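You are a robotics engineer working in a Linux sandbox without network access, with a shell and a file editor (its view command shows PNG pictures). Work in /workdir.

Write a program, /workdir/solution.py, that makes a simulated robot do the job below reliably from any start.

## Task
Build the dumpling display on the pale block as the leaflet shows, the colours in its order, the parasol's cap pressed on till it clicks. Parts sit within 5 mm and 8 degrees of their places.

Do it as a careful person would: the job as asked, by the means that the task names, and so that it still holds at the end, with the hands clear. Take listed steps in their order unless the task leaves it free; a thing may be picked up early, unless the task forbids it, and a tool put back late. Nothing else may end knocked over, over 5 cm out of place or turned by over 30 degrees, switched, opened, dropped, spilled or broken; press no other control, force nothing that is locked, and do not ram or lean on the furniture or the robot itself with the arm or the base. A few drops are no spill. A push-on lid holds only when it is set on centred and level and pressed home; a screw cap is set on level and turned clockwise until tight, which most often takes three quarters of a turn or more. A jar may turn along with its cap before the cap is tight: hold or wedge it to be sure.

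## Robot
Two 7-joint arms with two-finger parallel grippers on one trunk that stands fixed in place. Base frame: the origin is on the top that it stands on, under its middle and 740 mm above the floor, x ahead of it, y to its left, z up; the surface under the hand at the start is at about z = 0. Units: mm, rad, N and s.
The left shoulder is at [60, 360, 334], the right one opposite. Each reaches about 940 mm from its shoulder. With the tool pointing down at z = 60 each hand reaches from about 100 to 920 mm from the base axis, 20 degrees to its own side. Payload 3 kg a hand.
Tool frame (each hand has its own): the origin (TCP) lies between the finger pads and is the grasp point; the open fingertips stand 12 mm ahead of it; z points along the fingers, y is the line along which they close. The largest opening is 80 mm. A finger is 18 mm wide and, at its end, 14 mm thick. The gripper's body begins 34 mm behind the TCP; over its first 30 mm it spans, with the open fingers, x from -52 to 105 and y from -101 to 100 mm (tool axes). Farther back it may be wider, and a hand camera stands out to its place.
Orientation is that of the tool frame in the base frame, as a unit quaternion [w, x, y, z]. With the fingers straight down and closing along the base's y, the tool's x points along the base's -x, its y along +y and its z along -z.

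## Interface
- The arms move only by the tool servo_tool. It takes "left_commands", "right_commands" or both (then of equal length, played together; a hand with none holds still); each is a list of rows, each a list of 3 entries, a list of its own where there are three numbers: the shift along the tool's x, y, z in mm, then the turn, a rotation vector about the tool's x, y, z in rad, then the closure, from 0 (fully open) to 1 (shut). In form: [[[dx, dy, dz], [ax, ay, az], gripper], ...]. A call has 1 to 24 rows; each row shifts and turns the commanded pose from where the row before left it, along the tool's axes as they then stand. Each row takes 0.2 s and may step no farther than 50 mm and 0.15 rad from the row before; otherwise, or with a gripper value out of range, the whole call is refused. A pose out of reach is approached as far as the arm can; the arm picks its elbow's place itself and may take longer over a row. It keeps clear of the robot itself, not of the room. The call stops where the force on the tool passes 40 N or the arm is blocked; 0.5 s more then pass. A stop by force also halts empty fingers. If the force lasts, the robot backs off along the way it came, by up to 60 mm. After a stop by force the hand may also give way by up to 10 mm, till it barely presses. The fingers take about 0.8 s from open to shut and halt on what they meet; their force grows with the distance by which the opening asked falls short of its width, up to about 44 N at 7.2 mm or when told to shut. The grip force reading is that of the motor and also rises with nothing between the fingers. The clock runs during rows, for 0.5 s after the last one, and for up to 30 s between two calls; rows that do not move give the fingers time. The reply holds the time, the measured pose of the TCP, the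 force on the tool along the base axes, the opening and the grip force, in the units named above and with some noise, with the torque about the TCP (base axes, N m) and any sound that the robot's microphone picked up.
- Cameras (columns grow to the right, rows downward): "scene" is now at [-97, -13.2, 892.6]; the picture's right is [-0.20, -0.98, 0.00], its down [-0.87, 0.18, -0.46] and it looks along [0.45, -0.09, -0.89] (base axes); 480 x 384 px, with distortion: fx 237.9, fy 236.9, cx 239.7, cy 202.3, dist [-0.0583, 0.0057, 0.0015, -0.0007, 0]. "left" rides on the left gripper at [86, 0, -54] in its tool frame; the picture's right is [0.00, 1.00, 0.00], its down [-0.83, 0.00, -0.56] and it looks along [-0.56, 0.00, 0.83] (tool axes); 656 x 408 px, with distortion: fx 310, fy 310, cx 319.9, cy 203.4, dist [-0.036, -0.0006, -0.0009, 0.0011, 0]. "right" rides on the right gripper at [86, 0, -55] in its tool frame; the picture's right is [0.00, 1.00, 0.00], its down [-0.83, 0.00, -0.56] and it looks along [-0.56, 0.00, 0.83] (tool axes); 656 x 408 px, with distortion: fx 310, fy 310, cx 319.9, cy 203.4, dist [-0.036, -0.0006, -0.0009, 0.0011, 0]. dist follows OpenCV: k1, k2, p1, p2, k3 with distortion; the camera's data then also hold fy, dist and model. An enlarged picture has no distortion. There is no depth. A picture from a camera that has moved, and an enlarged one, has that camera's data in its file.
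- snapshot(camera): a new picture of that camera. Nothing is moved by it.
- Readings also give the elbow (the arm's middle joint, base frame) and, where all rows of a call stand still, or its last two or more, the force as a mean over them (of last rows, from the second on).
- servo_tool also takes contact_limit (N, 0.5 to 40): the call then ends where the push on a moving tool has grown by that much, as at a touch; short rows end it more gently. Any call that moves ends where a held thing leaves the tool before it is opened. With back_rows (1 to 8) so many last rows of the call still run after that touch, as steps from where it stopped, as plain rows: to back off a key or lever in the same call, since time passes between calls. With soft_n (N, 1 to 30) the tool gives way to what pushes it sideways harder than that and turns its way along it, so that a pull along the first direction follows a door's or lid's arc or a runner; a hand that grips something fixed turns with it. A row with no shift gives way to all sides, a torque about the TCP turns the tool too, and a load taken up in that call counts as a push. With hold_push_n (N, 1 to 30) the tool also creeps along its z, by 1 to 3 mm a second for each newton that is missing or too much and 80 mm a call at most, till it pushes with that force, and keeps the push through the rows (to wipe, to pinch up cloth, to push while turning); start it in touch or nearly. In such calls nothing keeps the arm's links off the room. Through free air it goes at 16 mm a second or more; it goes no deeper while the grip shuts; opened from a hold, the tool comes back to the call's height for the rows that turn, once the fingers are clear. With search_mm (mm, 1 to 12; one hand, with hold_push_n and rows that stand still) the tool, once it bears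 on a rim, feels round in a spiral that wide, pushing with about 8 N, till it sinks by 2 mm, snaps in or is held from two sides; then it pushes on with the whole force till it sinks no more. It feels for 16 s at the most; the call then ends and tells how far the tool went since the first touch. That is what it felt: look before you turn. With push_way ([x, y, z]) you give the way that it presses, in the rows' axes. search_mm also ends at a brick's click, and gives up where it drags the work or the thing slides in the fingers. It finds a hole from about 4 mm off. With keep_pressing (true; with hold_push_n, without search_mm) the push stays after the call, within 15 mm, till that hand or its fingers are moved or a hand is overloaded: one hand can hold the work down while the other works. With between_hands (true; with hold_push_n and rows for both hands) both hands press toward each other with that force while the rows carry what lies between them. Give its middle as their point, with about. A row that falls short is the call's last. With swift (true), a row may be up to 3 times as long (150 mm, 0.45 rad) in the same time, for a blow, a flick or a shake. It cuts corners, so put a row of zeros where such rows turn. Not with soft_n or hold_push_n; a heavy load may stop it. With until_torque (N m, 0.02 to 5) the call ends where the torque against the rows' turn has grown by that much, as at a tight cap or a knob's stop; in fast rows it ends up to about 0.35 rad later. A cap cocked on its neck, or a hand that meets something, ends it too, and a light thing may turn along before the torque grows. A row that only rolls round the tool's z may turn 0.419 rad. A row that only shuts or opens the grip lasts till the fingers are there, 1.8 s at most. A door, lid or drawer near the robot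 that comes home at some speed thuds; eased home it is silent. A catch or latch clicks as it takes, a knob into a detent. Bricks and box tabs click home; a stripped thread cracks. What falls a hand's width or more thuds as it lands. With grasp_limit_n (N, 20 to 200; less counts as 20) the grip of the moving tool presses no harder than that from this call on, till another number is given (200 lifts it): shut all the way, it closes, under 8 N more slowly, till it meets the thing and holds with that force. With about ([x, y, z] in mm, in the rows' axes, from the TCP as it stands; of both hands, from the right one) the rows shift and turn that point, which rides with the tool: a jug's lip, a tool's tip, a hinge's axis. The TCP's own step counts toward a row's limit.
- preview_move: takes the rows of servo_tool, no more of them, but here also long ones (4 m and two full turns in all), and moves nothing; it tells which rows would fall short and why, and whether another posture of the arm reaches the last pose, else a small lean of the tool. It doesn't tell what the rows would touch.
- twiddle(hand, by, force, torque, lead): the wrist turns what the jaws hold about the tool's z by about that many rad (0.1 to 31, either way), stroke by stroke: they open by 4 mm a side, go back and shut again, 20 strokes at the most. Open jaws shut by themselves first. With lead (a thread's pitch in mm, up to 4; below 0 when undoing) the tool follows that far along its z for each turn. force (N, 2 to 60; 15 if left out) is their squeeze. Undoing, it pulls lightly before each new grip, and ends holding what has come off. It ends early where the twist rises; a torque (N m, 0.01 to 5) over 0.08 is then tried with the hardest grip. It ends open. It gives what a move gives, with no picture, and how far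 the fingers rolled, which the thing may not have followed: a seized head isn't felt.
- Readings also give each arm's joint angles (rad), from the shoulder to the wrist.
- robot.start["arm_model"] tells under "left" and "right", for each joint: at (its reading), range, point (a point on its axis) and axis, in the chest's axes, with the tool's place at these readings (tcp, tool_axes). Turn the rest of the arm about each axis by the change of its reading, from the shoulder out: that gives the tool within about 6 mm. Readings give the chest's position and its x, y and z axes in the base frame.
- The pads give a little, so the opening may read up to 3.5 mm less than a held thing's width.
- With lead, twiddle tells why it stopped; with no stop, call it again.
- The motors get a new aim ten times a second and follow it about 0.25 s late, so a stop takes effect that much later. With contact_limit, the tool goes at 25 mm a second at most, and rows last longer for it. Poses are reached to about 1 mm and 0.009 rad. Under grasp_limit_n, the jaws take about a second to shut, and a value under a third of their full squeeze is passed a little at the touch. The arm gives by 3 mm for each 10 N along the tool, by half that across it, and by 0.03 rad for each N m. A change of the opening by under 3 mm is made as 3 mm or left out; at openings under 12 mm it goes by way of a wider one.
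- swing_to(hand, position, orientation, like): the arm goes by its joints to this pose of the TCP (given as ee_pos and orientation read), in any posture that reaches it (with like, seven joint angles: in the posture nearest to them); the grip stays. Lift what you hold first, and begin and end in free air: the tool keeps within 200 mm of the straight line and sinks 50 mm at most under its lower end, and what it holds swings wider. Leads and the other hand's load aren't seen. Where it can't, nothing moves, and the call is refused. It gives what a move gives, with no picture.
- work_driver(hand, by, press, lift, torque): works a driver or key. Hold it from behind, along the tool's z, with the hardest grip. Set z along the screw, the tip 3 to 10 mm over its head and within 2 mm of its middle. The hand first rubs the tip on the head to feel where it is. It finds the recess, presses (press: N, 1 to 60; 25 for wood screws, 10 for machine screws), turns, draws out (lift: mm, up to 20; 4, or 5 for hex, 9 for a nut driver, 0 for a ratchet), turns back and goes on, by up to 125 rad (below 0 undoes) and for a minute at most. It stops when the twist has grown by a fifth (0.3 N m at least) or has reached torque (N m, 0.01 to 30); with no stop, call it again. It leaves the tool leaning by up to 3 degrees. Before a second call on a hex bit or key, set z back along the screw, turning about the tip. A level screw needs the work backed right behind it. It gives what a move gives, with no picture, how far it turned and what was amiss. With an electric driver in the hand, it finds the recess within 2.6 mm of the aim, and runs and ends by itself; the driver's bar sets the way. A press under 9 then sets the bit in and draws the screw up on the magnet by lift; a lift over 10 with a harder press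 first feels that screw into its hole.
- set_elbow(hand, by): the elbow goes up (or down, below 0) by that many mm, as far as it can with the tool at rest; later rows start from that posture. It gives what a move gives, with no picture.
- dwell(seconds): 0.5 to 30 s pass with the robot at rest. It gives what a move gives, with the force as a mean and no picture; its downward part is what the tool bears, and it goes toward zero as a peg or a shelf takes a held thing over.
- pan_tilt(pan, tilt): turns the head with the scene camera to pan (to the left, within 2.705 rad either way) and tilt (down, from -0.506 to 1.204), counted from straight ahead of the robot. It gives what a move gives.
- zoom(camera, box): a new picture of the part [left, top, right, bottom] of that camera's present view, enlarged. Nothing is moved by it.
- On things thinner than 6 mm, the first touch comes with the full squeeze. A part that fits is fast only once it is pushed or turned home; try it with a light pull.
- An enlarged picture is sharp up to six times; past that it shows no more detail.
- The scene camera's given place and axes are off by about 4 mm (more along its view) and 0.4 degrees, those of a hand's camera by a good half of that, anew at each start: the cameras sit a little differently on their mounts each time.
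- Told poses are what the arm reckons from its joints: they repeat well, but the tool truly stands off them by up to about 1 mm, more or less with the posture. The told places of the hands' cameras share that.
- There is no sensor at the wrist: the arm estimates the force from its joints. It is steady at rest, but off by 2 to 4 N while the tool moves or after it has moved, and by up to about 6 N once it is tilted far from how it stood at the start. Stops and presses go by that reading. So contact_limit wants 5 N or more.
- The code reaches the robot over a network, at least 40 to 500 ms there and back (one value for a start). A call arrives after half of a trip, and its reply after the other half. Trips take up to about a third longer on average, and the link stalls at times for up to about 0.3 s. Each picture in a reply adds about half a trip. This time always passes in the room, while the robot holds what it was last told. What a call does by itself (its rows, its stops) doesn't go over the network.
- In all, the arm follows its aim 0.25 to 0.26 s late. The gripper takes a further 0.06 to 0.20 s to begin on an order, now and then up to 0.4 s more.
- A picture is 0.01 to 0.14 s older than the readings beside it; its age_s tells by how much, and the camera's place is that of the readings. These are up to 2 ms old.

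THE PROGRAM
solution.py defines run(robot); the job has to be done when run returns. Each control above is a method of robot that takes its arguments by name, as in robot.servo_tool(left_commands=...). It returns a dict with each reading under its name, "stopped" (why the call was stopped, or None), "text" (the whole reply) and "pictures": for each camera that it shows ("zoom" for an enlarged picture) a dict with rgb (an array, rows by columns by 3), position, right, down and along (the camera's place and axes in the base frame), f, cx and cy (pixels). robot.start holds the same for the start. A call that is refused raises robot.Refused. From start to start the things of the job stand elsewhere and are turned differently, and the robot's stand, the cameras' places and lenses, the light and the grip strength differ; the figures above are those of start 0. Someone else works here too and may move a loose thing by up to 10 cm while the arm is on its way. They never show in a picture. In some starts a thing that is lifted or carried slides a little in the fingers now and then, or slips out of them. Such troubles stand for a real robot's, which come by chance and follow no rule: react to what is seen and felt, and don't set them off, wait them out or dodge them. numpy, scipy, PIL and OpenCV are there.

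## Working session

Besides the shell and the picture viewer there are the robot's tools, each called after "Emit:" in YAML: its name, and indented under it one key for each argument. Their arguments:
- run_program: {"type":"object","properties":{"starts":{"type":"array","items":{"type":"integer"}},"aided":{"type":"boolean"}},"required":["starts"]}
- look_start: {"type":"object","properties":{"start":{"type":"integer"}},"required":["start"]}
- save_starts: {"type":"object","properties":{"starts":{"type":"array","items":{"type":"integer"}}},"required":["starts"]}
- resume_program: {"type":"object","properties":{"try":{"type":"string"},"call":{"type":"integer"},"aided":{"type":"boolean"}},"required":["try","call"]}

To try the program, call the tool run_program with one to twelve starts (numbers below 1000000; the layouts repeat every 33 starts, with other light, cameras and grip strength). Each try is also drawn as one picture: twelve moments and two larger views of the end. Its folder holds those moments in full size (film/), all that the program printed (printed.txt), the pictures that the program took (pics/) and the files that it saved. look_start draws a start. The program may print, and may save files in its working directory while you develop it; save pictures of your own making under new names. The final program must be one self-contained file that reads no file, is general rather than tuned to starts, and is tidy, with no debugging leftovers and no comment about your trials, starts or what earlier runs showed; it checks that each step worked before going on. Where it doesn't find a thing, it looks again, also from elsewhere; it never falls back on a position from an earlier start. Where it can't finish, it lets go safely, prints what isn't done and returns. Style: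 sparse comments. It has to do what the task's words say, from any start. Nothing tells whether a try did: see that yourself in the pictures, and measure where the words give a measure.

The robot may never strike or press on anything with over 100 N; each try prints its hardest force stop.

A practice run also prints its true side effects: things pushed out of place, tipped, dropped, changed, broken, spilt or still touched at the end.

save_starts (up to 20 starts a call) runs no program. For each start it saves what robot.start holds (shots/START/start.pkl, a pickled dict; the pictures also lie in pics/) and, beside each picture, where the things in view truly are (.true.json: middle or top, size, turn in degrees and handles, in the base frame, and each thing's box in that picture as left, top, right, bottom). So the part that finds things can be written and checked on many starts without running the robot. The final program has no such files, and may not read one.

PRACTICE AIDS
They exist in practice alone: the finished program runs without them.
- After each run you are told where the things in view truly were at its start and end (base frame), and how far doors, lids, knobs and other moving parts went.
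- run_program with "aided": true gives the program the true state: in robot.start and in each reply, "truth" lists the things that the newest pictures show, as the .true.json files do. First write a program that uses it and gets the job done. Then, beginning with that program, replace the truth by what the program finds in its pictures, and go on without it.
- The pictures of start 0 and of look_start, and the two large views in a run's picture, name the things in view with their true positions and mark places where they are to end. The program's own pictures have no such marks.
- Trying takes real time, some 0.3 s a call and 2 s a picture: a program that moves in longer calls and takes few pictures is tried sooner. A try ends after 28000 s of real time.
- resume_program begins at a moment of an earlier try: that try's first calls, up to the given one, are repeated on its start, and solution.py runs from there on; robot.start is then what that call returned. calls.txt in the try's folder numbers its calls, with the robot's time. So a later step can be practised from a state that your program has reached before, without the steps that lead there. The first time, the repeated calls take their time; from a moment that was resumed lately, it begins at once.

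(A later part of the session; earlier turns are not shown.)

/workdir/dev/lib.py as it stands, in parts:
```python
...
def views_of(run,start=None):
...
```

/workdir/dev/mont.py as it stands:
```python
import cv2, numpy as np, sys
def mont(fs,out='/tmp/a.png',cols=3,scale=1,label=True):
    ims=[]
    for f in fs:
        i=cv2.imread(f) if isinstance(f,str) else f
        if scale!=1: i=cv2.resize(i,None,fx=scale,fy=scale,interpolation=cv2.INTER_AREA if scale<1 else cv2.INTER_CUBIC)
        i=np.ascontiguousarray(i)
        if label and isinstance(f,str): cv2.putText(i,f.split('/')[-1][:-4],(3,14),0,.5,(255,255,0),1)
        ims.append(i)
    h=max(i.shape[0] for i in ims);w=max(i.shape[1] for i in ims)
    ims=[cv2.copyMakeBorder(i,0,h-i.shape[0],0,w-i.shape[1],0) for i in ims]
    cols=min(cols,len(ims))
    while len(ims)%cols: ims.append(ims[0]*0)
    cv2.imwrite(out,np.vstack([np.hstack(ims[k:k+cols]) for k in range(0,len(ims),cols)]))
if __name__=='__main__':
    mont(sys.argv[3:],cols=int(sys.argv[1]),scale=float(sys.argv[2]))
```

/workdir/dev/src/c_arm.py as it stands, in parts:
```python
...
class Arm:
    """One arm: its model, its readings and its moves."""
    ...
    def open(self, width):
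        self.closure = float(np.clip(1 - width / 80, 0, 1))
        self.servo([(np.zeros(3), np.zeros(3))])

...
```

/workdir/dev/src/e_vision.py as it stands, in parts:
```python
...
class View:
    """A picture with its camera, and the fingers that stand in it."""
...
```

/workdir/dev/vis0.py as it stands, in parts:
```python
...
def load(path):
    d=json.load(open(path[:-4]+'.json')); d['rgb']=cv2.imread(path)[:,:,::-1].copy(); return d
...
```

```bash
cd /workdir; cat dev/src/e_vision.py dev/src/f_find.py
```

```text
# ---------------------------------------------------------------- vision

CAMERA = shift(86, 0, -54.5) @ spin(Y, -34.2) @ spin(Z, 90)
FINGER_PIECES = [np.array(list(itertools.product((-9.5, 9.5), (0, 15), (-8, 11)))),
                 np.array([(x, y, z) for x in (-11.5, 11.5) for y, z in ((7, -8), (17, -8), (14, -27), (28, -27))]),
                 np.array(list(itertools.product((-12, 12), (0, 28), (-36, -26))))]


class View:
    """A picture with its camera, and the fingers that stand in it."""

    def __init__(self, picture, arm=None):
        self.rgb = np.ascontiguousarray(picture["rgb"], np.uint8)
        self.size = np.array(self.rgb.shape[1::-1])
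        axes = np.transpose([picture["right"], picture["down"], picture["along"]])
        self.told = pose(picture["position"], Rotation.from_matrix(axes).as_rotvec())
        self.focal = np.array([picture["f"], picture.get("fy", picture["f"])], float)
        self.middle = np.array([picture["cx"], picture["cy"]], float)
        self.lens = np.array(picture.get("dist", np.zeros(5)), float)
        self.image = cv2.GaussianBlur(self.rgb.astype(np.float32), (0, 0), .7)
        self.logs = np.log(self.image + 6)
        self.slopes = {}
        self.grain = max(.06, float(np.median(np.sqrt(self.tensor(0)[..., [0, 2]].sum(2)))))
        self.arm, self.fingers = arm, []
        if arm:
            self.tool = arm.pose
            self.fingers = [apply(arm.pose, (piece + Y * arm.width / 2) * [1, side, 1])
                            for piece in FINGER_PIECES for side in (1, -1)]
        self.place(arm.mount if arm else np.zeros(6))

    def place(self, mount):
        self.camera = self.told @ pose(mount[:3], mount[3:])
        self.eye = spot(self.camera)

    def project(self, points):
        v = (np.asarray(points, float) - self.eye) @ self.camera[:3, :3]
        depth = np.maximum(v[..., 2], 1)
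        x, y = v[..., 0] / depth, v[..., 1] / depth
        r = np.minimum(x * x + y * y, 2.5)
        k1, k2, p1, p2, k3 = self.lens
        gain = 1 + r * (k1 + r * (k2 + r * k3))
        bent = [x * gain + 2 * p1 * x * y + p2 * (r + 2 * x * x), y * gain + p1 * (r + 2 * y * y) + 2 * p2 * x * y]
        return np.clip(np.stack(bent, -1) * self.focal + self.middle, -2e4, 2e4)

    def sample(self, image, uv):
        flat = np.resize(uv.astype(np.float32), (uv.size // 2000 + 1, 1000, 2))
        values = cv2.remap(image, flat, None, cv2.INTER_LINEAR, borderMode=cv2.BORDER_REPLICATE)
        return values.reshape(-1, *image.shape[2:])[:uv.size // 2].reshape(uv.shape[:-1] + image.shape[2:])

    def hull(self, points):
        return cv2.convexHull(self.project(points).astype(np.float32), returnPoints=False)[:, 0]

    def open_parts(self, pieces=(), margin=2):
        """A map that is 1 where neither the fingers nor these convex pieces are in the way."""
        free = np.ones(self.rgb.shape[:2], np.uint8)
        for piece in [*self.fingers, *pieces]:
            if ((piece - self.eye) @ self.camera[:3, 2]).min() > 5:
                cv2.fillConvexPoly(free, self.project(piece)[self.hull(piece)].round().astype(np.int32), 0)
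        free[[0, -1]] = free[:, [0, -1]] = 0
        return cv2.erode(free, np.ones((2 * margin + 1,) * 2, np.uint8)).astype(np.float32)

    def tensor(self, blur):
        if blur not in self.slopes:
            image = np.sqrt((cv2.GaussianBlur(self.image, (0, 0), blur) if blur else self.image) + 6)
            du, dv = (cv2.Sobel(image, cv2.CV_32F, a, 1 - a) * (1 + blur) / 8 for a in (1, 0))
            self.slopes[blur] = np.stack([(du * du).sum(2), (du * dv).sum(2), (dv * dv).sum(2)], -1)
        return self.slopes[blur]

    def edginess(self, uv, normals, blur):
        """From 0 to 1: how clearly an edge with these normals runs through these pixels."""
        a, b, c = np.moveaxis(self.sample(self.tensor(blur), uv), -1, 0)
        u, v = normals[..., 0], normals[..., 1]
        across = np.maximum(a * u * u + 2 * b * u * v + c * v * v, 0)
        strength = np.maximum(np.sqrt(across) - np.sqrt(np.maximum(a + c - across, 0)), 0)
        return strength / (strength + 3 * self.grain)

    def edges(self, uv, normals, reach):
        """The offset of the best edge along each normal, and how far it is to be trusted."""
        offsets = np.arange(-reach - 1, reach + 1.1, .5)
        lines = uv[:, None] + normals[:, None] * offsets[:, None]
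        along = normals[:, None, ::-1] * [1, -1]
        profile = sum(self.sample(self.image, lines + along * k) for k in (-1.5, 0, 1.5)) / 3
        slope = norm((profile[:, 2:] - profile[:, :-2]) / (2 * np.sqrt(profile.mean(1, keepdims=True) + 6)), axis=2)
        before, here, after = slope[:, :-2], slope[:, 1:-1], slope[:, 2:]
        offsets = offsets[2:-2]
        merit = here * ((here >= before) & (here > after))
        pick = np.arange(len(uv)), np.argmax(np.sqrt(merit) * np.exp(-.7 * (offsets / reach) ** 2), 1)
        shifted = (before - after)[pick] / np.minimum((before - 2 * here + after)[pick], -1e-6) / 4
        return offsets[pick[1]] + np.clip(shifted, -.5, .5), merit[pick] ** 2 / (merit[pick] ** 2 + (2 * self.grain) ** 2)


class Outline:
    """Points, in a shape's own frame, on those of its edges that a view shows."""

    def __init__(self, view, shape, T, free, floor=-np.inf):
        self.view = view
        hulls = [corners[view.hull(apply(T, corners))] for corners in shape.corners if shape.silhouette]
        eye = apply(inv(T), view.eye)
        loops = hulls + [mark for mark, facing in shape.marks if unit(eye - mark.mean(0)) @ facing > .15]
        flat = [view.project(apply(T, loop)) for loop in loops]
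        rows = []
        for k, (loop, uv) in enumerate(zip(loops, flat)):
            sides = np.roll(loop, -1, 0) - loop
            run = np.r_[0, np.cumsum(np.minimum(norm(np.roll(uv, -1, 0) - uv, axis=1), 900))]
            at = np.interp(np.arange(1.5, run[-1], max(3, run[-1] / 240)), run, np.arange(len(run)))
            points = loop[at.astype(int)] + sides[at.astype(int)] * (at % 1)[:, None]
            pixels = view.project(apply(T, points))
            shown = (view.sample(free, pixels) > .5) & (apply(T, points)[:, 2] > floor)
            for j in range(len(hulls) * (k < len(hulls))):
                if j != k:
                    border = flat[j].astype(np.float32)
                    shown &= np.array([cv2.pointPolygonTest(border, tuple(p), True) < -1 for p in pixels], bool)
            rows.append(np.c_[points, unit(sides[at.astype(int)]), np.full(len(at), k < len(hulls))][shown])
        rows = np.vstack(rows + [np.zeros((0, 7))])
        self.points, self.outer = rows[:, :3], rows[:, 6]
        self.pixels = self.seen_at(T)
        self.normals = unit(view.project(apply(T, self.points + .05 * rows[:, 3:6])) - self.pixels)[:, ::-1] * [1, -1]
        kind = (np.arctan2(*self.normals.T) / np.pi * 4).round().astype(int) % 8 + 8 * self.outer.astype(int)
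        self.weights = np.bincount(kind, minlength=16)[kind] ** -.5

    def seen_at(self, T):
        return self.view.project(apply(T, self.points))

    def slide(self, T):
        return ((self.seen_at(T) - self.pixels) * self.normals).sum(-1)


def robust_step(slopes, offsets, trust, so_far, reach):
    """Least squares in units of the prior's spread, paying ever less heed to stray edges."""
    step = np.zeros(slopes.shape[1])
    for scale in np.geomspace(reach, max(.6, reach / 4), 5):
        weighted = slopes.T * trust / (1 + ((offsets - slopes @ step) / scale) ** 2) ** 2
        step = np.linalg.solve(weighted @ slopes + np.eye(len(step)), weighted @ offsets - so_far)
    return step


def locate(view, shape, guess, spread, frame=None, behind=(), floor=-np.inf):
    """Fits a shape to the edges in a view; gives its pose and the share of its outline that was found.

    spread: how far the guess may be off (shift, then turn in rad) along the axes of frame.
    """
    frame = guess if frame is None else frame
    spread, local = np.array(spread, float), inv(frame) @ guess
    free = view.open_parts(behind)

    def moved(x):
        return frame @ pose(x[..., :3] * spread[:3], x[..., 3:6] * spread[3:]) @ local

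    def refine(x):
        x = np.r_[x, 0]
        for reach in (3, 2, 1.5):
            line = Outline(view, shape, moved(x), free, floor)
            if len(line.points) < 8:
                return guess, 0., -1
            offsets, trust = view.edges(line.pixels, line.normals, reach)
            slopes = np.c_[line.slide(moved(x + .01 * np.eye(7)[:6])).T * 100, line.outer * .5]
            offsets = offsets - slopes[:, 6] * x[6]
            step = robust_step(slopes, offsets, trust, x, reach)
            x = x + step
        support = np.average(trust * np.exp(-.5 * ((offsets - slopes @ step) / .7) ** 2), weights=line.weights)
        return moved(x), support, support - .004 * x @ x

    line = Outline(view, shape, guess, free, floor)
    if len(line.points) < 8:
        return guess, 0.
    some = np.linspace(0, len(line.points) - 1, min(110, len(line.points))).astype(int)
    rng = np.random.default_rng(0)
    tries = rng.normal(size=(2500, 6)) * 1.3 * (spread > 0)
    for blur, scatter in ((2, .2), (1, .07), (0, 0)):
        pixels = view.project(apply(moved(tries), line.points[some]))
        merit = np.average(view.edginess(pixels, line.normals[some], blur), 1, line.weights[some])
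        order = np.argsort(.004 * (tries ** 2).sum(1) - merit)[:200]
        apart = cdist(*[pixels[order].reshape(len(order), -1)] * 2) > (1.5 + blur) * np.sqrt(len(some))
        best = [0]
        for i in range(len(order)):
            if len(best) < 3 + 4 * blur and apart[i, best].all():
                best.append(i)
        tries = tries[order[best]]
        if scatter:
            tries = np.vstack([tries, (tries + rng.normal(size=(90, 1, 6)) * scatter * (spread > 0)).reshape(-1, 6)])
    return max((refine(x) for x in tries), key=lambda fit: fit[2])[:2]


def calibrate(views, block):
    """Finds how the hand cameras sit on their mounts, and the block, from several views of it."""
    arms = list(dict.fromkeys(view.arm for view in views))
    spread = np.r_[10, 10, .5, .05, np.tile([3, 3, 3, .005, .005, .005], len(arms))]

    def arrange(x):
        x = x * spread
        for arm, mount in zip(arms, x[4:].reshape(-1, 6)):
            arm.mount = mount
        for view in views:
            view.place(view.arm.mount)
        return block @ pose(x[:3], Z * x[3])

    arrange(np.zeros(len(spread)))
    fits = [locate(view, BLOCK, block, (8, 8, 3, .004, .004, .015)) for view in views]
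    fits = [(view, Outline(view, BLOCK, T, view.open_parts())) for view, (T, support) in zip(views, fits) if support > .4]
    if any(sum(view.arm is arm for view, _ in fits) < 2 for arm in arms):
        raise Trouble("the hand cameras do not see the block")
    x = np.zeros(len(spread))
    for reach in (30, 10, 4, 2, 1.5):
        found = [view.edges(line.pixels, line.normals, 1.5) for view, line in fits]

        def slides(x):
            T = arrange(x)
            return np.concatenate([line.slide(T) for _, line in fits])

        now = slides(x)
        slopes = np.transpose([slides(x + .01 * e) - now for e in np.eye(len(x))]) * 100
        offsets, trust = np.hstack(found)
        x = x + robust_step(slopes, offsets - now, trust * .1, x, reach)
    return arrange(x)


# ---------------------------------------------------------------- finding things

TABLE = (110, 640), (-680, 580)


def table_grid(step, area=TABLE):
    return np.stack(np.meshgrid(*[np.arange(*span, step) for span in area], [0], indexing="ij"), -1)[:, :, 0]


def sweep(view, feature, face, places, yaws):
    """The pose on the table at which a flat face stands out most from its surroundings, and by how much."""
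    sides = np.roll(face, -1, 0) - face
    inward = unit(np.cross(np.cross(sides[0], sides[1]), sides))[:, None]
    border = face[:, None] + sides[:, None] * np.linspace(.08, .92, 7)[:, None]

    def best(places, yaws, gap):
        blurred = cv2.GaussianBlur(feature, (0, 0), gap / 8)
        probes = np.stack([border + gap * inward, border - gap * inward])
        merits = []
        for yaw in yaws:
            values = view.sample(blurred, view.project(places[:, None, None, None] + apply(spin(Z, yaw), probes)))
            contrast = np.tanh(2.5 * (values[:, 0] - values[:, 1])).mean(2)
            merits.append(contrast.mean(1) + .5 * contrast.min(1))
        i, j = np.unravel_index(np.argmax(merits), np.shape(merits))
        return places[j], yaws[i], merits[i][j]

    place, yaw, _ = best(places, yaws, 11)
    place, yaw, merit = best(place + table_grid(2, [(-12, 13)] * 2).reshape(-1, 3), yaw + np.arange(-4, 4.1, 1), 4)
    return pose(place) @ spin(Z, yaw), merit


def find_fixtures(view):
    """Block, leaflet, tray and rack in a wide view; those that do not show are left out."""
    red, green, blue = np.moveaxis(view.logs, 2, 0)
    slope = np.array([[-97, -210, 0], [-97, 210, 0], [-30, 210, 185], [-30, -210, 185]])
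    searches = [("block", green, rectangle(360, 96, DECK), np.arange(-105, -74, 5)),
                ("leaflet", blue, slope, np.arange(-16, 17, 4)),
                ("tray", -red, rectangle(198, 262, 10), np.arange(-130, -49, 5)),
                ("rack", -green, rectangle(186, 118, DECK * .6), np.arange(-135, -44, 6))]
    found = {}
    for name, feature, face, yaws in searches:
        places = table_grid(12).reshape(-1, 3) + X * 130 * (name == "leaflet")
        for other, T in found.items():
            reach = np.abs(np.vstack(FIXTURES[other].corners)).max(0)[:2] + 30
            places = places[(np.abs(apply(inv(T), places)[:, :2]) > reach).any(1)]
        T, merit = sweep(view, feature, face, places, yaws)
        if merit > .3:
            found[name] = T
    return found


def find_side_wall(view, beyond):
    """How far to the right the wall stands, from the dark line at its foot."""
    strip = table_grid(4, [(300, 560), (beyond - 400, beyond + 24)])
    shade = np.median(view.sample(view.logs[..., 1].copy(), view.project(strip)), 0)
    dip = np.minimum(shade[:-12], shade[12:]) - shade[6:-6]
    return strip[0, 6 + dip.argmax(), 1], dip.max()
```

```bash
cd /workdir; cat dev/lib.py dev/rec.py dev/fake.py dev/probe2.py; ls runs; ls shots/3; cat shots/3/pics/*scene.true.json | head -c 3500
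```

```text
import sys,glob,pickle,time,json,types
sys.path.insert(0,'/workdir/dev')
for f in sorted(glob.glob('/workdir/dev/src/[a-z]_*.py')): exec(compile(open(f).read(),f,'exec'))
from mont import mont
np.set_printoptions(precision=2,suppress=True,linewidth=170)
class Rb:
    def __init__(s,start): s.start=start
def views_of(run,start=None):
    s,log=pickle.load(open(glob.glob(f'/workdir/runs/{run:03d}_*/log.pkl')[0],'rb'))[:2]
    arms={k:Arm(Rb(s),k) for k in('left','right')}; V={}
    for i,(n,k,r,t) in enumerate(log):
        if isinstance(r,str): continue
        if 'left_ee_pos' in r:
            for a in arms.values(): a.read(r)
        for c,p in r['pictures'].items():
            V[i+1]=(dict(p,rgb=cv2.imdecode(p['rgb'],1)),k.get('camera'),{k:(a.pose,a.width) for k,a in arms.items()},c)
    def get(i):
        p,cam,st,c=V[i]; a=arms.get(cam)
        if a: a.pose,a.width=st[cam]
        return View(p,a)
    return get,V,arms,log
def show(v,items,k=2,box=None,gamma=.7,mask=False):
    im=(255*(v.rgb[:,:,::-1]/255.)**gamma).astype(np.uint8)
    if mask: im[v.open_parts()<.5]//=2
    im=cv2.resize(im,None,fx=k,fy=k,interpolation=cv2.INTER_CUBIC); U=[]
    for sh,T in items:
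        l=Outline(v,sh,T,v.open_parts()); U.append(l.pixels)
        for u in l.pixels: cv2.circle(im,tuple(np.round((u+.5)*k-.5).astype(int)),1 if k>1 else 0,(0,255,0),-1)
    if box=='auto':
        U=np.vstack(U); 
        if not len(U): return im
        box=[*np.maximum(U.min(0)-25,0),*(U.max(0)+25)]
    if box is not None: b=(np.array(box)*k).astype(int); im=im[b[1]:b[3],b[0]:b[2]]
    return im
def six(T): return np.r_[spot(T),np.degrees(rotvec_of(T))]


# ---- dev only
import pickle, time
class Rec:
    def __init__(s, robot):
        s.robot = robot; s.start = robot.start; s.Refused = robot.Refused; s.log = []; s.t0 = time.time()
    def __getattr__(s, name):
        def call(**kw):
            t = time.time()
            try:
                r = getattr(s.robot, name)(**kw)
            except s.robot.Refused as e:
                s.log.append((name, kw, str(e), time.time() - t)); raise
            c = dict(r); c['pictures'] = {k: dict(v, rgb=cv2.imencode('.png', v['rgb'])[1]) for k, v in r.get('pictures', {}).items()}
            s.log.append((name, kw, c, time.time() - t))
            return r
        return call
    def save(s):
        pickle.dump((s.start, s.log), open('log.pkl', 'wb'))
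        print('calls', len(s.log), 'real', round(time.time() - s.t0), 'in calls', round(sum(l[3] for l in s.log)))
import pickle,numpy as np
from scipy.spatial.transform import Rotation
class Fake:
    """kinematic stand-in, to catch coding slips before a real try"""
    class Refused(Exception): pass
    def __init__(s,S,start):
        s.S=S; s.start=start; s.state=dict(start); s.arms={k:S.Arm(s,k) for k in ('left','right')}
    def put(s,side,T,q):
        x,y,z,w=Rotation.from_matrix(T[:3,:3]).as_quat()
        s.state.update({side+'_ee_pos':T[:3,3].tolist(),side+'_orientation':[w,x,y,z],side+'_joint angles':list(q),'pictures':{}}); s.arms[side].read(s.state)
    def servo_tool(s,**k):
        for side,a in s.arms.items():
            for d,w,g in k.get(side+'_commands',[]):
                T=a.pose@s.S.pose(d,w); q,ok=a.solve(T[None],a.q[None],5)
                if not ok[0] or a.slack(q)[0]<.03: print('FAKE short',side,T[:3,3],q)
                s.state[side+'_gripper_width']=80*(1-g); s.put(side,T,q[0])
        return dict(s.state,pictures={})
    def swing_to(s,hand,position,orientation,like):
        w,x,y,z=orientation; s.put(hand,s.S.pose(position,Rotation.from_quat([x,y,z,w]).as_rotvec()),like); return dict(s.state)
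    def snapshot(s,**k): return dict(pictures={})
    zoom=snapshot
np.set_printoptions(precision=1,suppress=True)
def run(robot):
    s=pickle.load(open('/workdir/shots/3/start.pkl','rb'))
    r=Rec(robot); r.start=dict(s,**robot.start)
    try: go(r)
    finally: r.save()
def say(a,tag):
    print(len(a.robot.log),tag,'t',a.reply['t'],spot(a.pose),'w',a.width,'F',a.force,(a.reply['stopped'] or '')[:90], [l for l in a.reply['text'].split('\n') if 'sound' in l or 'heard' in l or 'click' in l])
def shot(a,P=None,k=3):
    a.robot.snapshot(camera=a.side)
    if P is not None:
        v=apply(inv(a.pose),P)-[86,0,-54.5]; v=np.array([[0,1,0],[-.826,0,-.563],[-.563,0,.826]])@v
        u=v[:2]/v[2]*310+[320,203]; w=np.array([328,204])/k; u=np.clip(u,w,[656,408]-w)
        a.robot.zoom(camera=a.side,box=[int(x) for x in (*(u-w),*(u+w))])
block=shift(360,-95)@spin(Z,-90); rack=shift(415,-437)@spin(Z,-81)
W=dict(room=[box(np.eye(4),3000,3000,-100,0),box(shift(0,-790),3000,220,0,2000),box(shift(830),220,3000,0,2000),box(shift(-30),200,130,0,1000),box(shift(601,-83),200,430,0,265),drum(shift(60,360),80,0,140),drum(shift(60,-360),80,0,140)],
 block=[box(block,360,96,0,32)],rack=[box(rack,180,110,0,32)],sign=SIGN.solids(rack@RACK_SIGN),pole=POLE.solids(rack@RACK_POLE),canopy=CANOPY.solids(shift(230,-71)))
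for k in (1,2,3): W[k]=STICK.solids(rack@RACK_STICKS[k]@spin(X,1.6))
def solids(*skip): return [s for k,v in W.items() if k not in skip for s in v]
def oth(a):
    o=ARMS[1-ARMS.index(a)]; return np.vstack([o.spheres(o.q),carry(o.pose,hand_spheres(80))])
def goto(a,works,rise,opening,load=NO_LOAD,skip=(),bias=0):
    works=np.array(works); routes=np.stack([shift(z=h)@works for h in (0,rise/2,rise)],1)
    t=time.time(); c,q=rate(a,routes,hand_spheres(opening),solids(*skip),oth(a),bias); i=c.argmin(); assert np.isfinite(c[i])
    way=find_way(a,q[i],np.vstack([hand_spheres(opening),load]),solids(*skip) if len(load) else solids(),oth(a)); print('plan',i,c[i].round(2),q[i].round(2),len(way),round(time.time()-t,1))
    for w in way[:-1]: a.swing(a.tcp(w),w)
    a.swing(routes[i,-1],q[i]); return works[i]
def pick(a,name,shape,T,grasps,opening,rise=100):
    a.open(opening); G=goto(a,grasps,rise,opening,skip=(name,)); shot(a,spot(G))
    a.slide(shift(z=30)@G); a.slide(G,step=8,contact_limit=10); say(a,'down'); a.open(0); say(a,'shut')
    inh=inv(a.pose)@T; a.slide(shift(z=30)@a.pose,step=6); say(a,'out'); a.slide(shift(z=90)@a.pose); del W[name]
    return inh,carry(inh,shape.spheres())
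def go(r):
    global ARMS
    ARMS=L,R=Arm(r,'left'),Arm(r,'right'); R.closure=1
    P=R.pose
    R.slide(shift(z=-32)@P,step=2,contact_limit=18); say(R,'in18'); shot(R,(360,-7,32),5)
    for off,opt in (((1,0),{}),((0,-1.5),{}),((0,1),dict(soft_n=4))):
        R.slide(shift(*off,0)@P,step=10); say(R,'up')
        R.slide(shift(*off,-32)@P,step=2,contact_limit=18,**opt); say(R,f'in {off} {opt}')
    R.open(24); R.slide(shift(z=80)@R.pose); W[0]=STICK.solids(block@STICK_SLOTS[0])
    goto(R,[tool_pose((430,-380,620))],1,36)
    T=shift(260,-209,8)@spin(Z,-91)@spin(Y,90)@shift(z=-10); W['cap']=CAP.solids(T)
    inh,load=pick(L,'cap',CAP,T,[tool_pose((260,-211,15),89,10)],36)
    ci,cl=inh,load; goto(L,[tool_pose((430,380,620))],1,16)
    T=rack@RACK_POLE
    inh,load=pick(R,'pole',POLE,T,[tool_pose(apply(T,[0,0,168]),y) for y in (0,15,-15)],26)
    D=block@POLE_HOLE
    G=goto(R,[D@spin(Z,y)@inv(inh) for y in range(0,360,15)],40,8,load); shot(R,spot(D)+Z*35,4)
    R.slide(shift(z=26)@G); R.slide(shift(z=-6)@G,step=2,contact_limit=18); say(R,'pole in'); print(apply(R.pose,spot(inh)))
    R.open(26); R.slide(shift(z=80)@R.pose); shot(R,spot(D)+Z*170); W['pole']=POLE.solids(D)
    # canopy
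    T=shift(230,-71)
    inh,load=pick(R,'canopy',CANOPY,T,[tool_pose((230,-71,34),y) for y in range(0,360,15)],36)
    C=D@shift(z=COLLAR-18)
    G=goto(R,[C@spin(Z,y)@inv(inh) for y in range(0,360,15)],90,16,load); shot(R,spot(R.pose),2)
    H=shift(z=110)@G@shift(-60); R.slide(H); shot(R,spot(D)+Z*170); R.slide(shift(z=110)@G,shift(z=40)@G)
    R.slide(shift(z=-8)@G,step=2,contact_limit=8); say(R,'canopy on'); print(apply(R.pose,spot(inh))); shot(R)
    R.open(36); R.slide(shift(z=80)@R.pose); shot(R,spot(D)+Z*170); W['canopy']=CANOPY.solids(C)
    goto(R,[tool_pose((430,-380,620))],1,36)
    # cap
    inh,load=ci,cl
    C=D@shift(z=172)
    G=goto(L,[C@spin(Z,y)@inv(inh) for y in range(0,360,15)],45,16,load); shot(L,spot(L.pose),3)
    L.slide(shift(z=18)@G); shot(L,spot(L.pose),3); print('ready',len(r.log))
    L.slide(shift(z=-6)@G,step=2,contact_limit=8); say(L,'cap on'); print(apply(L.pose,spot(inh))); shot(L,spot(L.pose),3)
    L.slide(shift(z=-12)@G,step=1.5,contact_limit=30); say(L,'cap pressed'); print(apply(L.pose,spot(inh))); print(L.reply['text'][-300:]); shot(L,spot(L.pose),3)
    L.open(36); L.slide(shift(z=60)@L.pose); shot(L,spot(D)+Z*180)
002_start1
004_start3
005_start3
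006_start3
007_start3
008_start3
009_start3
010_start3
011_start3
012_start3
013_start3
pics
start.pkl
{"time_s": 0.0, "things": [{"name": "bamboo stick", "centre": [372.0, -378.0, 85.0], "size": [11.0, 4.0, 150.0], "yaw": -81.0, "tilt": 2, "foot_top_z": [10.0, 160.0], "box": [309, 177, 321, 195]}, {"name": "bamboo stick", "centre": [379.0, -422.0, 85.0], "size": [11.0, 4.0, 150.0], "yaw": -81.0, "tilt": 2, "foot_top_z": [10.0, 160.0], "box": [319, 174, 332, 192]}, {"name": "bamboo stick", "centre": [386.0, -467.0, 85.0], "size": [11.0, 4.0, 150.0], "yaw": -81.0, "tilt": 2, "foot_top_z": [10.0, 160.0], "box": [329, 171, 342, 189]}, {"name": "bamboo stick", "centre": [393.0, -511.0, 85.0], "size": [11.0, 4.0, 150.0], "yaw": -81.0, "tilt": 2, "foot_top_z": [10.0, 160.0], "box": [338, 169, 352, 187]}, {"name": "green dumpling", "centre": [281.0, 209.0, 18.0], "size": [32.0, 32.0, 27.0], "yaw": -102.0, "tilt": 0, "foot_top_z": [4.0, 31.0], "box": [164, 233, 173, 242]}, {"name": "white dumpling", "centre": [415.0, 245.0, 18.0], "size": [32.0, 32.0, 27.0], "yaw": -102.0, "tilt": 0, "foot_top_z": [4.0, 31.0], "box": [155, 204, 163, 212]}, {"name": "pink dumpling", "centre": [245.0, 343.0, 18.0], "size": [32.0, 32.0, 27.0], "yaw": -102.0, "tilt": 0, "foot_top_z": [4.0, 31.0], "box": [128, 247, 137, 256]}, {"name": "brown dumpling", "centre": [341.0, 197.0, 18.0], "size": [32.0, 32.0, 27.0], "yaw": -102.0, "tilt": 0, "foot_top_z": [4.0, 31.0], "box": [167, 218, 175, 227]}, {"name": "yellow dumpling", "centre": [305.0, 331.0, 18.0], "size": [32.0, 32.0, 27.0], "yaw": -102.0, "tilt": 0, "foot_top_z": [4.0, 31.0], "box": [132, 232, 141, 241]}, {"name": "green dumpling", "centre": [366.0, 318.0, 18.0], "size": [32.0, 32.0, 27.0], "yaw": -102.0, "tilt": 0, "foot_top_z": [4.0, 31.0], "box":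 [136, 217, 145, 226]}, {"name": "green dumpling", "centre": [232.0, 282.0, 18.0], "size": [32.0, 32.0, 27.0], "yaw": -102.0, "tilt": 0, "foot_top_z": [4.0, 31.0], "box": [144, 248, 153, 257]}, {"name": "white dumpling", "centre": [354.0, 257.0, 18.0], "size": [32.0, 32.0, 27.0], "yaw": -102.0, "tilt": 0, "foot_top_z": [4.0, 31.0], "box": [151, 218, 159, 226]}, {"name": "pink dumpling", "centre": [402.0, 184.0, 18.0], "size": [32.0, 32.0, 27.0], "yaw": -102.0, "tilt": 0, "foot_top_z": [4.0, 31.0], "box": [170, 205, 178, 213]}, {"name": "brown dumpling", "centre": [220.0, 221.0, 18.0], "size": [32.0, 32.0, 27.0], "yaw": -102.0, "tilt": 0, "foot_top_z": [4.0, 31.0], "box": [161, 249, 170, 258]}, {"name": "yellow dumpling", "centre": [427.0, 306.0, 18.0], "size": [32.0, 32.0, 27.0], "yaw": -102.0, "tilt": 0, "foot_top_z": [4.0, 31.0], "box": [140, 203, 148, 212]}, {"name": "green dumpling", "centre": [293.0, 270.0, 18.0], "size": [32.0, 32.0, 27.0], "yaw": -102.0, "tilt": 0, "foot_top_z": [4.0, 31.0], "box": [147, 232, 157, 241]}]}
```

View /workdir/start0/pics/000_scene.png

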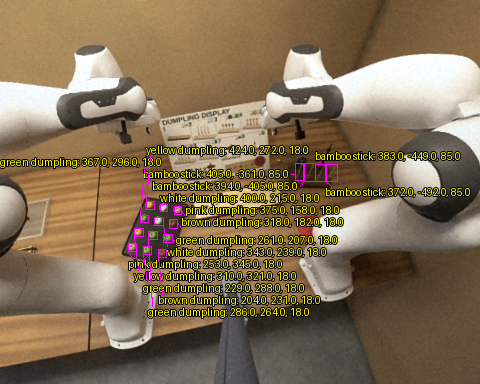

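```bash
cd /workdir; for r in runs/*; do echo $r $(ls $r | tr '\n' ' ') $(ls $r/pics | wc -l); done; cat runs/013_start3/printed.txt | cut -c1-200; cat runs/011_start3/calls.txt | cut -c1-160 | head -70; cat dev/t2.py | head -50
```

```text
runs/002_start1 pics 6
runs/004_start3 calls.txt film film.png pics printed.txt solution.py 20
runs/005_start3 calls.txt film film.png pics printed.txt solution.py 24
runs/006_start3 calls.txt film film.png pics printed.txt solution.py 6
runs/007_start3 calls.txt film film.png log.pkl pics printed.txt solution.py 72
runs/008_start3 calls.txt film film.png pics printed.txt solution.py 18
runs/009_start3 calls.txt film film.png log.pkl pics printed.txt solution.py 44
runs/010_start3 calls.txt film film.png pics printed.txt solution.py 12
runs/011_start3 calls.txt film film.png pics printed.txt solution.py 8
runs/012_start3 calls.txt film film.png log.pkl pics printed.txt solution.py 100
runs/013_start3 calls.txt film film.png log.pkl pics printed.txt solution.py 58
1 in18 t 34.3 [360.8  -7.  160.4] w 3.2 F [ 2.  -0.2 -0.4] stopped in row 9 (right hand): the force on the tool changed by as much as was asked; the  []
4 up t 35.2 [361.5  -8.2 166.9] w 3.2 F [ 1.6  0.1 -0.7]  []
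5 in (1, 0) {} t 39.1 [361.2  -6.4 140.7] w 3.2 F [ 0.6 -1.4 13.3]  []
6 up t 40.3 [359.9  -9.9 161.5] w 3.2 F [ 1.7  0.5 -1.4]  []
7 in (0, -1.5) {} t 43.6 [361.8  -7.2 140.7] w 3.2 F [ 0.6 -0.8 13.3]  []
8 up t 44.8 [360.2  -7.2 161.2] w 3.2 F [ 1.8  0.8 -1.4]  []
9 in (0, 1) {'soft_n': 4} t 48.1 [361.9  -6.3 140.7] w 3.2 F [ 0.3 -1.8 13.3]  []
plan 0 0.36 [-0.1 -0.5  0.1  1.8  0.   1.8 -0.1] 1 0.3
plan 0 8.17 [ 0.8  0.6  0.5  1.9 -0.4  1.  -3.2] 2 0.3
19 down t 63.9 [ 259.8 -211.6   16.4] w 35.8 F [1.8 2.3 1. ]  []
20 shut t 64.8 [ 259.8 -211.6   16.2] w 15.0 F [ 0.6  2.7 -0.5]  []
21 out t 66.3 [ 259.5 -211.2   45.5] w 15.0 F [ 1.3  1.4 -3.3]  []
plan 0 0.96 [-0.1 -0.5  0.1  1.8  0.   1.8 -0.1] 2 0.2
plan 1 0.28 [-0.3 -0.3  0.   2.6  0.   0.9 -0.6] 1 0.2
30 down t 79.9 [ 453.8 -477.7  177.5] w 27.2 F [ 0.3 -0.1 -0.8]  []
31 shut t 81.1 [ 453.8 -477.7  177.5] w 5.0 F [ 0.2 -0.2 -0.7]  []
32 out t 82.8 [ 453.3 -477.8  207.7] w 5.0 F [ 2.1  0.2 -2. ]  []
plan 4 1.51 [ 0.3 -0.5 -0.   2.9  0.   0.7 -0.8] 2 0.3
39 pole in t 91.6 [ 378.8 -245.   177.2] w 5.2 F [ 1.1 -0.7 14.5]  []
[ 380.1 -245.4    9.7]
plan 5 1.97 [ 1.1 -0.2 -0.1  2.9 -0.   0.4 -0.2] 1 0.4
49 down t 100.6 [230.2 -71.   33.5] w 36.3 F [ 1.4 -0.4 -1.7]  []
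50 shut t 101.5 [230.2 -71.   33.4] w 16.0 F [ 1.6 -0.3 -1.6]  []
51 out t 103.0 [229.7 -71.3  63.6] w 16.0 F [ 0.5  0.1 -1.8]  []
plan 6 5.46 [ 0.3 -0.6 -0.   2.8 -0.   0.9 -1. ] 2 0.4
61 canopy on t 115.0 [ 378.  -245.9  179.2] w 16.0 F [ 1.8  0.6 -0.1] stopped in row 24 (right hand): the force on the tool changed by as much as was asked; the []
[ 377.8 -245.9  145.8]
plan 0 0.34 [-0.1 -0.5  0.1  1.8  0.   1.8 -0.1] 1 0.2
plan 5 5.64 [ 0.9  0.5  0.4  2.  -2.   1.2 -0.7] 2 0.3
ready 74
75 cap on t 128.6 [ 370.7 -243.7  197.2] w 14.8 F [0.1 0.5 0. ] stopped in row 12 (left hand): the force on the tool changed by as much as was asked; the  ['heard: snap']
[ 378.6 -245.7  184.6]
78 cap pressed t 131.3 [ 371.  -246.7  196.1] w 14.8 F [-1.2  3.3 24. ]  []
[ 379.2 -248.7  183.6]
es: [-0.115, -0.469, 0.042, 1.791, 0.016, 1.822, -0.075]
right_elbow: [-7.9, -349.0, 653.1]
left joints allow a turn about the tool's z of: [2.967, -3.142]
chest position: [-0.1, 0.1, 334.2]
chest axes: [[1.0, 0.0, 0.0003], [0.0, 1.0, -0.0002], [-0.0003, 0.0002, 1.0]]
head pan, tilt: [-0.152, 1.059]
calls 84 real 197 in calls 195
1 1.4 s servo_tool
2 2.7 s servo_tool
3 2.8 s preview_move
4 2.8 s preview_move
5 2.9 s preview_move
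6 2.9 s preview_move
7 3.8 s servo_tool
8 4.6 s servo_tool
9 5.3 s servo_tool
10 6.1 s servo_tool
11 9.0 s servo_tool
12 9.8 s servo_tool
13 10.5 s servo_tool
14 11.2 s servo_tool
15 12.0 s servo_tool
16 12.7 s servo_tool
17 13.8 s servo_tool
18 14.8 s servo_tool
19 15.7 s servo_tool
20 17.6 s servo_tool
21 19.5 s servo_tool
22 21.2 s set_elbow
23 23.3 s servo_tool
24 29.5 s swing_to
25 30.6 s servo_tool
26 31.8 s servo_tool
27 33.6 s swing_to
28 34.8 s servo_tool
29 37.1 s servo_tool
30 39.3 s servo_tool
31 40.4 s servo_tool
32 42.8 s servo_tool
33 44.9 s servo_tool
34 47.3 s servo_tool
35 48.8 s servo_tool
36 51.5 s servo_tool
37 52.6 s servo_tool
38 52.7 s preview_move
39 52.7 s preview_move
40 52.8 s preview_move
41 52.8 s zoom
import sys; sys.path.insert(0,'dev')
from vis0 import *
from mont import mont
np.set_printoptions(precision=0,suppress=True,linewidth=150)
ims=[]
for s in range(33):
    d=pickle.load(open(f'shots/{s}/start.pkl','rb')); v=View(d['pictures']['scene'])
    T=json.load(open(f'shots/{s}/pics/000_scene.true.json'))['things']
    st=np.array([t['centre'] for t in T if 'stick' in t['name']]); be=np.array([t['centre'] for t in T if 'dump' in t['name']])
    y,x=np.meshgrid(np.arange(450,-850,-2.7),np.arange(800,-20,-2.7)); P=np.stack([x,y,x*0+10],-1)
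    im=v.sample(v.project(P),v.rgb)[:,:,::-1].copy()
    for gx in range(0,800,100):
        for gy in range(-800,450,100): cv2.circle(im,(int((450-gy)/2.7),int((800-gx)/2.7)),1,(255,255,0) if gy and gx!=500 else (0,0,255),-1)
    cv2.putText(im,str(s),(5,20),0,.7,(255,0,0),2); ims.append(im)
mont(ims[:20],'/tmp/a.png',4); mont(ims[20:],'/tmp/b.png',4)
```

```bash
cd /workdir; cat dev/mont.py; python3 - <<'E'
import json,glob
names=set()
for s in range(33):
    for f in glob.glob(f'shots/{s}/pics/*.true.json'):
        for t in json.load(open(f))['things']: names.add(t['name'])
print(names)
import pickle
s=pickle.load(open('shots/3/start.pkl','rb')); print(s.keys()); print(s['text'][:1500])
E
```

```text
import cv2, numpy as np, sys
def mont(fs,out='/tmp/a.png',cols=3,scale=1,label=True):
    ims=[]
    for f in fs:
        i=cv2.imread(f) if isinstance(f,str) else f
        if scale!=1: i=cv2.resize(i,None,fx=scale,fy=scale,interpolation=cv2.INTER_AREA if scale<1 else cv2.INTER_CUBIC)
        i=np.ascontiguousarray(i)
        if label and isinstance(f,str): cv2.putText(i,f.split('/')[-1][:-4],(3,14),0,.5,(255,255,0),1)
        ims.append(i)
    h=max(i.shape[0] for i in ims);w=max(i.shape[1] for i in ims)
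    ims=[cv2.copyMakeBorder(i,0,h-i.shape[0],0,w-i.shape[1],0) for i in ims]
    cols=min(cols,len(ims))
    while len(ims)%cols: ims.append(ims[0]*0)
    cv2.imwrite(out,np.vstack([np.hstack(ims[k:k+cols]) for k in range(0,len(ims),cols)]))
if __name__=='__main__':
    mont(sys.argv[3:],cols=int(sys.argv[1]),scale=float(sys.argv[2]))
{'white dumpling', 'pink dumpling', 'parasol pole', 'yellow dumpling', 'parasol canopy', 'bamboo stick', 'green dumpling', 'brown dumpling', 'blue sign', 'display leaflet'}
dict_keys(['stopped', 'text', 't', 'left_ee_pos', 'left_orientation', 'left_contact_force', 'left_wrist_torque', 'left_gripper_width', 'left_grip_force', 'left_joint angles', 'left_elbow', 'right_ee_pos', 'right_orientation', 'right_contact_force', 'right_wrist_torque', 'right_gripper_width', 'right_grip_force', 'right_joint angles', 'right_elbow', 'chest position', 'chest axes', 'head pan, tilt', 'pictures', 'arm_model'])
t: 0.0
left_ee_pos: [591.1, 259.0, 339.4]
left_orientation: [0.0, 0.0, 1.0, 0.0]
left_contact_force: [0.0, 0.0, 0.0]
left_wrist_torque: [0.0, 0.0, 0.0]
left_gripper_width: 79.9
left_grip_force: 0.2
left_joint angles: [0.117, -0.026, 0.07, 2.08, 0.002, 1.086, 0.187]
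left_elbow: [132.9, 346.1, 651.9]
right_ee_pos: [579.6, -343.2, 300.6]
right_orientation: [0.0, 0.0, 1.0, 0.0]
right_contact_force: [0.0, 0.0, 0.0]
right_wrist_torque: [0.0, 0.0, 0.0]
right_gripper_width: 79.9
right_grip_force: 0.0
right_joint angles: [0.028, -0.049, 0.005, 2.211, 0.0, 0.977, 0.033]
right_elbow: [126.9, -358.0, 654.0]
chest position: [-0.0, -0.0, 334.2]
chest axes: [[1.0, 0.0, 0.0], [0.0, 1.0, 0.0], [0.0, 0.0, 1.0]]
head pan, tilt: [-0.15, 1.063]
```

```bash
cd /workdir; python3 - <<'E'
from dev.lib import *
P=np.array([[pickle.load(open(f'shots/{s}/start.pkl','rb'))[k+'_ee_pos'] for k in ('left','right')] for s in range(33)])
print(P.min(0),P.max(0))
s,log=pickle.load(open('runs/013_start3/log.pkl','rb'))[:2]
for n,k,r,t in log:
    if n=='zoom':
        print(k,{a:(b if a!='pictures' else {c:{x:y for x,y in p.items() if x!='rgb'} for c,p in b.items()}) for a,b in r.items()}); break
print({a:b for a,b in log[0][2].items() if a not in('pictures',)})
print({x:y for x,y in s['pictures']['left'].items() if x!='rgb'})
E
```

```text
[[ 438.3  140.9  249.3]
 [ 466.3 -343.2  250.5]] [[648.  444.6 354.2]
 [676.7  14.9 352.7]]
{'camera': 'right', 'box': [252, 115, 384, 196]} {'stopped': None, 'text': '4.95 times; it has an f, cx and cy of its own', '4.95 times; it has an f, cx and cy of its own': '', 'pictures': {'zoom': {'position': array([276.2,  -6.7, 217.4]), 'right': array([0.  , 1.  , 0.01]), 'down': array([ 0.84, -0.01,  0.55]), 'along': array([ 0.55,  0.01, -0.84]), 'f': 1533.6, 'cx': 337.8, 'cy': 443.5, 'age_s': 0.091}}}
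{'stopped': "stopped in row 9 (right hand): the force on the tool changed by as much as was asked; the commanded pose now lies on the row's line, as far along as the tool got", 'text': "t: 34.3\nleft_ee_pos: [430.2, 400.1, 620.2]\nleft_orientation: [0.0, 0.0, 1.0, 0.0]\nleft_contact_force: [1.7, 0.6, -0.5]\nleft_wrist_torque: [-0.02, -0.07, 0.11]\nleft_gripper_width: 79.9\nleft_grip_force: 0.0\nleft_joint angles: [-0.162, -0.464, 0.035, 1.789, 0.016, 1.819, -0.126]\nleft_elbow: [-7.1, 346.0, 652.8]\nright_ee_pos: [360.8, -7.0, 160.4]\nright_orientation: [-0.01, 0.002, 1.0, 0.004]\nright_contact_force: [2.0, -0.2, -0.4]\nright_wrist_torque: [-0.07, 0.28, 0.18]\nright_gripper_width: 3.2\nright_grip_force: 41.3\nright_joint angles: [0.834, 0.051, 0.026, 2.513, 0.035, 0.583, 0.836]\nright_elbow: [124.9, -285.0, 645.3]\nright joints allow a turn about the tool's z of: [1.222, -4.363]\nchest position: [-0.0, -0.0, 334.2]\nchest axes: [[1.0, 0.0, 0.0], [0.0, 1.0, 0.0], [0.0, 0.0, 1.0]]\nhead pan, tilt: [-0.152, 1.059]\nstopped in row 9 (right hand): the force on the tool changed by as much as was asked; the commanded pose now lies on the row's line, as far along as the tool got", 't': 34.3, 'left_ee_pos': [430.2, 400.1, 620.2], 'left_orientation': [0.0, 0.0, 1.0, 0.0], 'left_contact_force': [1.7, 0.6, -0.5], 'left_wrist_torque': [-0.02, -0.07, 0.11], 'left_gripper_width': 79.9, 'left_grip_force': 0.0, 'left_joint angles': [-0.162, -0.464, 0.035, 1.789, 0.016, 1.819, -0.126], 'left_elbow': [-7.1, 346.0, 652.8], 'right_ee_pos': [360.8, -7.0, 160.4], 'right_orientation': [-0.01, 0.002, 1.0, 0.004], 'right_contact_force': [2.0, -0.2, -0.4], 'right_wrist_torque': [-0.07, 0.28, 0.18], 'right_gripper_width': 3.2, 'right_grip_force': 41.3, 'right_joint angles': [0.834, 0.051, 0.026, 2.513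, 0.035, 0.583, 0.836], 'right_elbow': [124.9, -285.0, 645.3], "right joints allow a turn about the tool's z of": [1.222, -4.363], 'chest position': [-0.0, -0.0, 334.2], 'chest axes': [[1.0, 0.0, 0.0], [0.0, 1.0, 0.0], [0.0, 0.0, 1.0]], 'head pan, tilt': [-0.152, 1.059], 'stopped in row 9 (right hand)': "the force on the tool changed by as much as was asked; the commanded pose now lies on the row's line, as far along as the tool got"}Traceback (most recent call last):
  File "<stdin>", line 9, in <module>
KeyError: 'left'
```

```bash
cd /workdir; python3 - <<'E'
from dev.lib import *
np.set_printoptions(precision=6)
print({tuple(pickle.load(open(f'shots/{s}/start.pkl','rb'))['pictures']) for s in range(33)})
s,log=pickle.load(open('runs/013_start3/log.pkl','rb'))[:2]
print({(n,tuple(r['pictures'])) for n,k,r,t in log})
for n,k,r,t in log:
    if n=='snapshot':
        print(k,{a:(b if a!='pictures' else {c:{x:y for x,y in p.items() if x!='rgb'} for c,p in b.items()}) for a,b in r.items()}); break
s0=pickle.load(open('shots/3/start.pkl','rb'))
print({x:y for x,y in s0['pictures']['left'].items() if x!='rgb'})
get,V,arms,log=views_of(13)
for i in list(V)[:14]:
    v=get(i); print(i,v.arm.side,six(inv(CAMERA)@inv(v.tool)@v.told).round(2))
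for s in (0,1,2,3):
    s0=pickle.load(open(f'shots/{s}/start.pkl','rb'))
    for k in('left','right'):
        a=Arm(Rb(s0),k); v=View(s0['pictures'][k],a); print(s,k,six(inv(CAMERA)@inv(v.tool)@v.told).round(2),v.focal,v.middle)
E
```

```text
{('scene', 'right', 'left')}
{('snapshot', ('left',)), ('zoom', ('zoom',)), ('swing_to', ()), ('servo_tool', ()), ('snapshot', ('right',))}
{'camera': 'right'} {'stopped': None, 'text': 'taken', 'taken': '', 'pictures': {'right': {'position': array([276.2,  -6.8, 217.4]), 'right': array([0.0034, 1.    , 0.0087]), 'down': array([ 0.8381, -0.0075,  0.5454]), 'along': array([ 0.5455,  0.0055, -0.8381]), 'f': 310.0, 'cx': 319.9, 'cy': 203.4, 'fy': 310.0, 'dist': array([-0.036 , -0.0006, -0.0009,  0.0011,  0.    ]), 'model': 'radial', 'age_s': 0.105}}}
{'position': array([506. , 259.1, 394. ]), 'right': array([-0.0003,  1.    , -0.0001]), 'down': array([0.8272, 0.0002, 0.5619]), 'along': array([ 0.5619,  0.    , -0.8272]), 'f': 310.0, 'cx': 319.9, 'cy': 203.4, 'fy': 310.0, 'dist': array([-0.036 , -0.0006, -0.0009,  0.0011,  0.    ]), 'model': 'radial', 'age_s': 0.088}
2 right [ 0.31  0.68 -0.5  -0.    0.06 -0.01]
3 right [ 0.41  0.67 -0.5  -0.01  0.05 -0.02]
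16 left [-0.61  0.54  0.21  0.01  0.12 -0.01]
17 left [-0.7   0.68  0.21  0.03  0.16 -0.03]
27 right [ 0.68  0.59 -0.26  0.02 -0.05 -0.02]
28 right [ 0.47  0.68 -0.31  0.03  0.04 -0.16]
36 right [ 0.07  0.78  0.35 -0.08  0.02 -0.02]
37 right [ 0.11  0.86  0.4  -0.1  -0.01  0.01]
42 right [ 0.27  0.36  0.39 -0.07  0.11 -0.04]
43 right [ 0.17  0.39  0.41 -0.05  0.13 -0.02]
46 right [-0.19  0.98  0.18 -0.01  0.08 -0.03]
47 right [-0.22  0.9   0.12 -0.04  0.11 -0.02]
55 right [ 0.43  0.89  0.12 -0.03 -0.    0.09]
56 right [ 0.4   0.81  0.07 -0.03  0.01  0.1 ]
0 left [ 0.5   0.55  0.25 -0.09 -0.01  0.04] [310. 310.] [319.9 203.4]
0 right [ 0.3   0.42 -0.08 -0.06 -0.06  0.04] [310. 310.] [319.9 203.4]
1 left [-0.21 -0.08 -0.42 -0.09 -0.03  0.09] [310. 310.] [319.9 203.4]
1 right [-0.43  0.92 -0.1  -0.06 -0.06  0.1 ] [310. 310.] [319.9 203.4]
2 left [ 0.5   0.94 -0.29 -0.05  0.04  0.07] [310. 310.] [319.9 203.4]
2 right [-0.    0.28 -0.05 -0.07  0.03  0.1 ] [310. 310.] [319.9 203.4]
3 left [ 0.1   0.8   0.42  0.01  0.   -0.01] [310. 310.] [319.9 203.4]
3 right [ 0.9   0.42 -0.08 -0.03  0.   -0.02] [310. 310.] [319.9 203.4]
```

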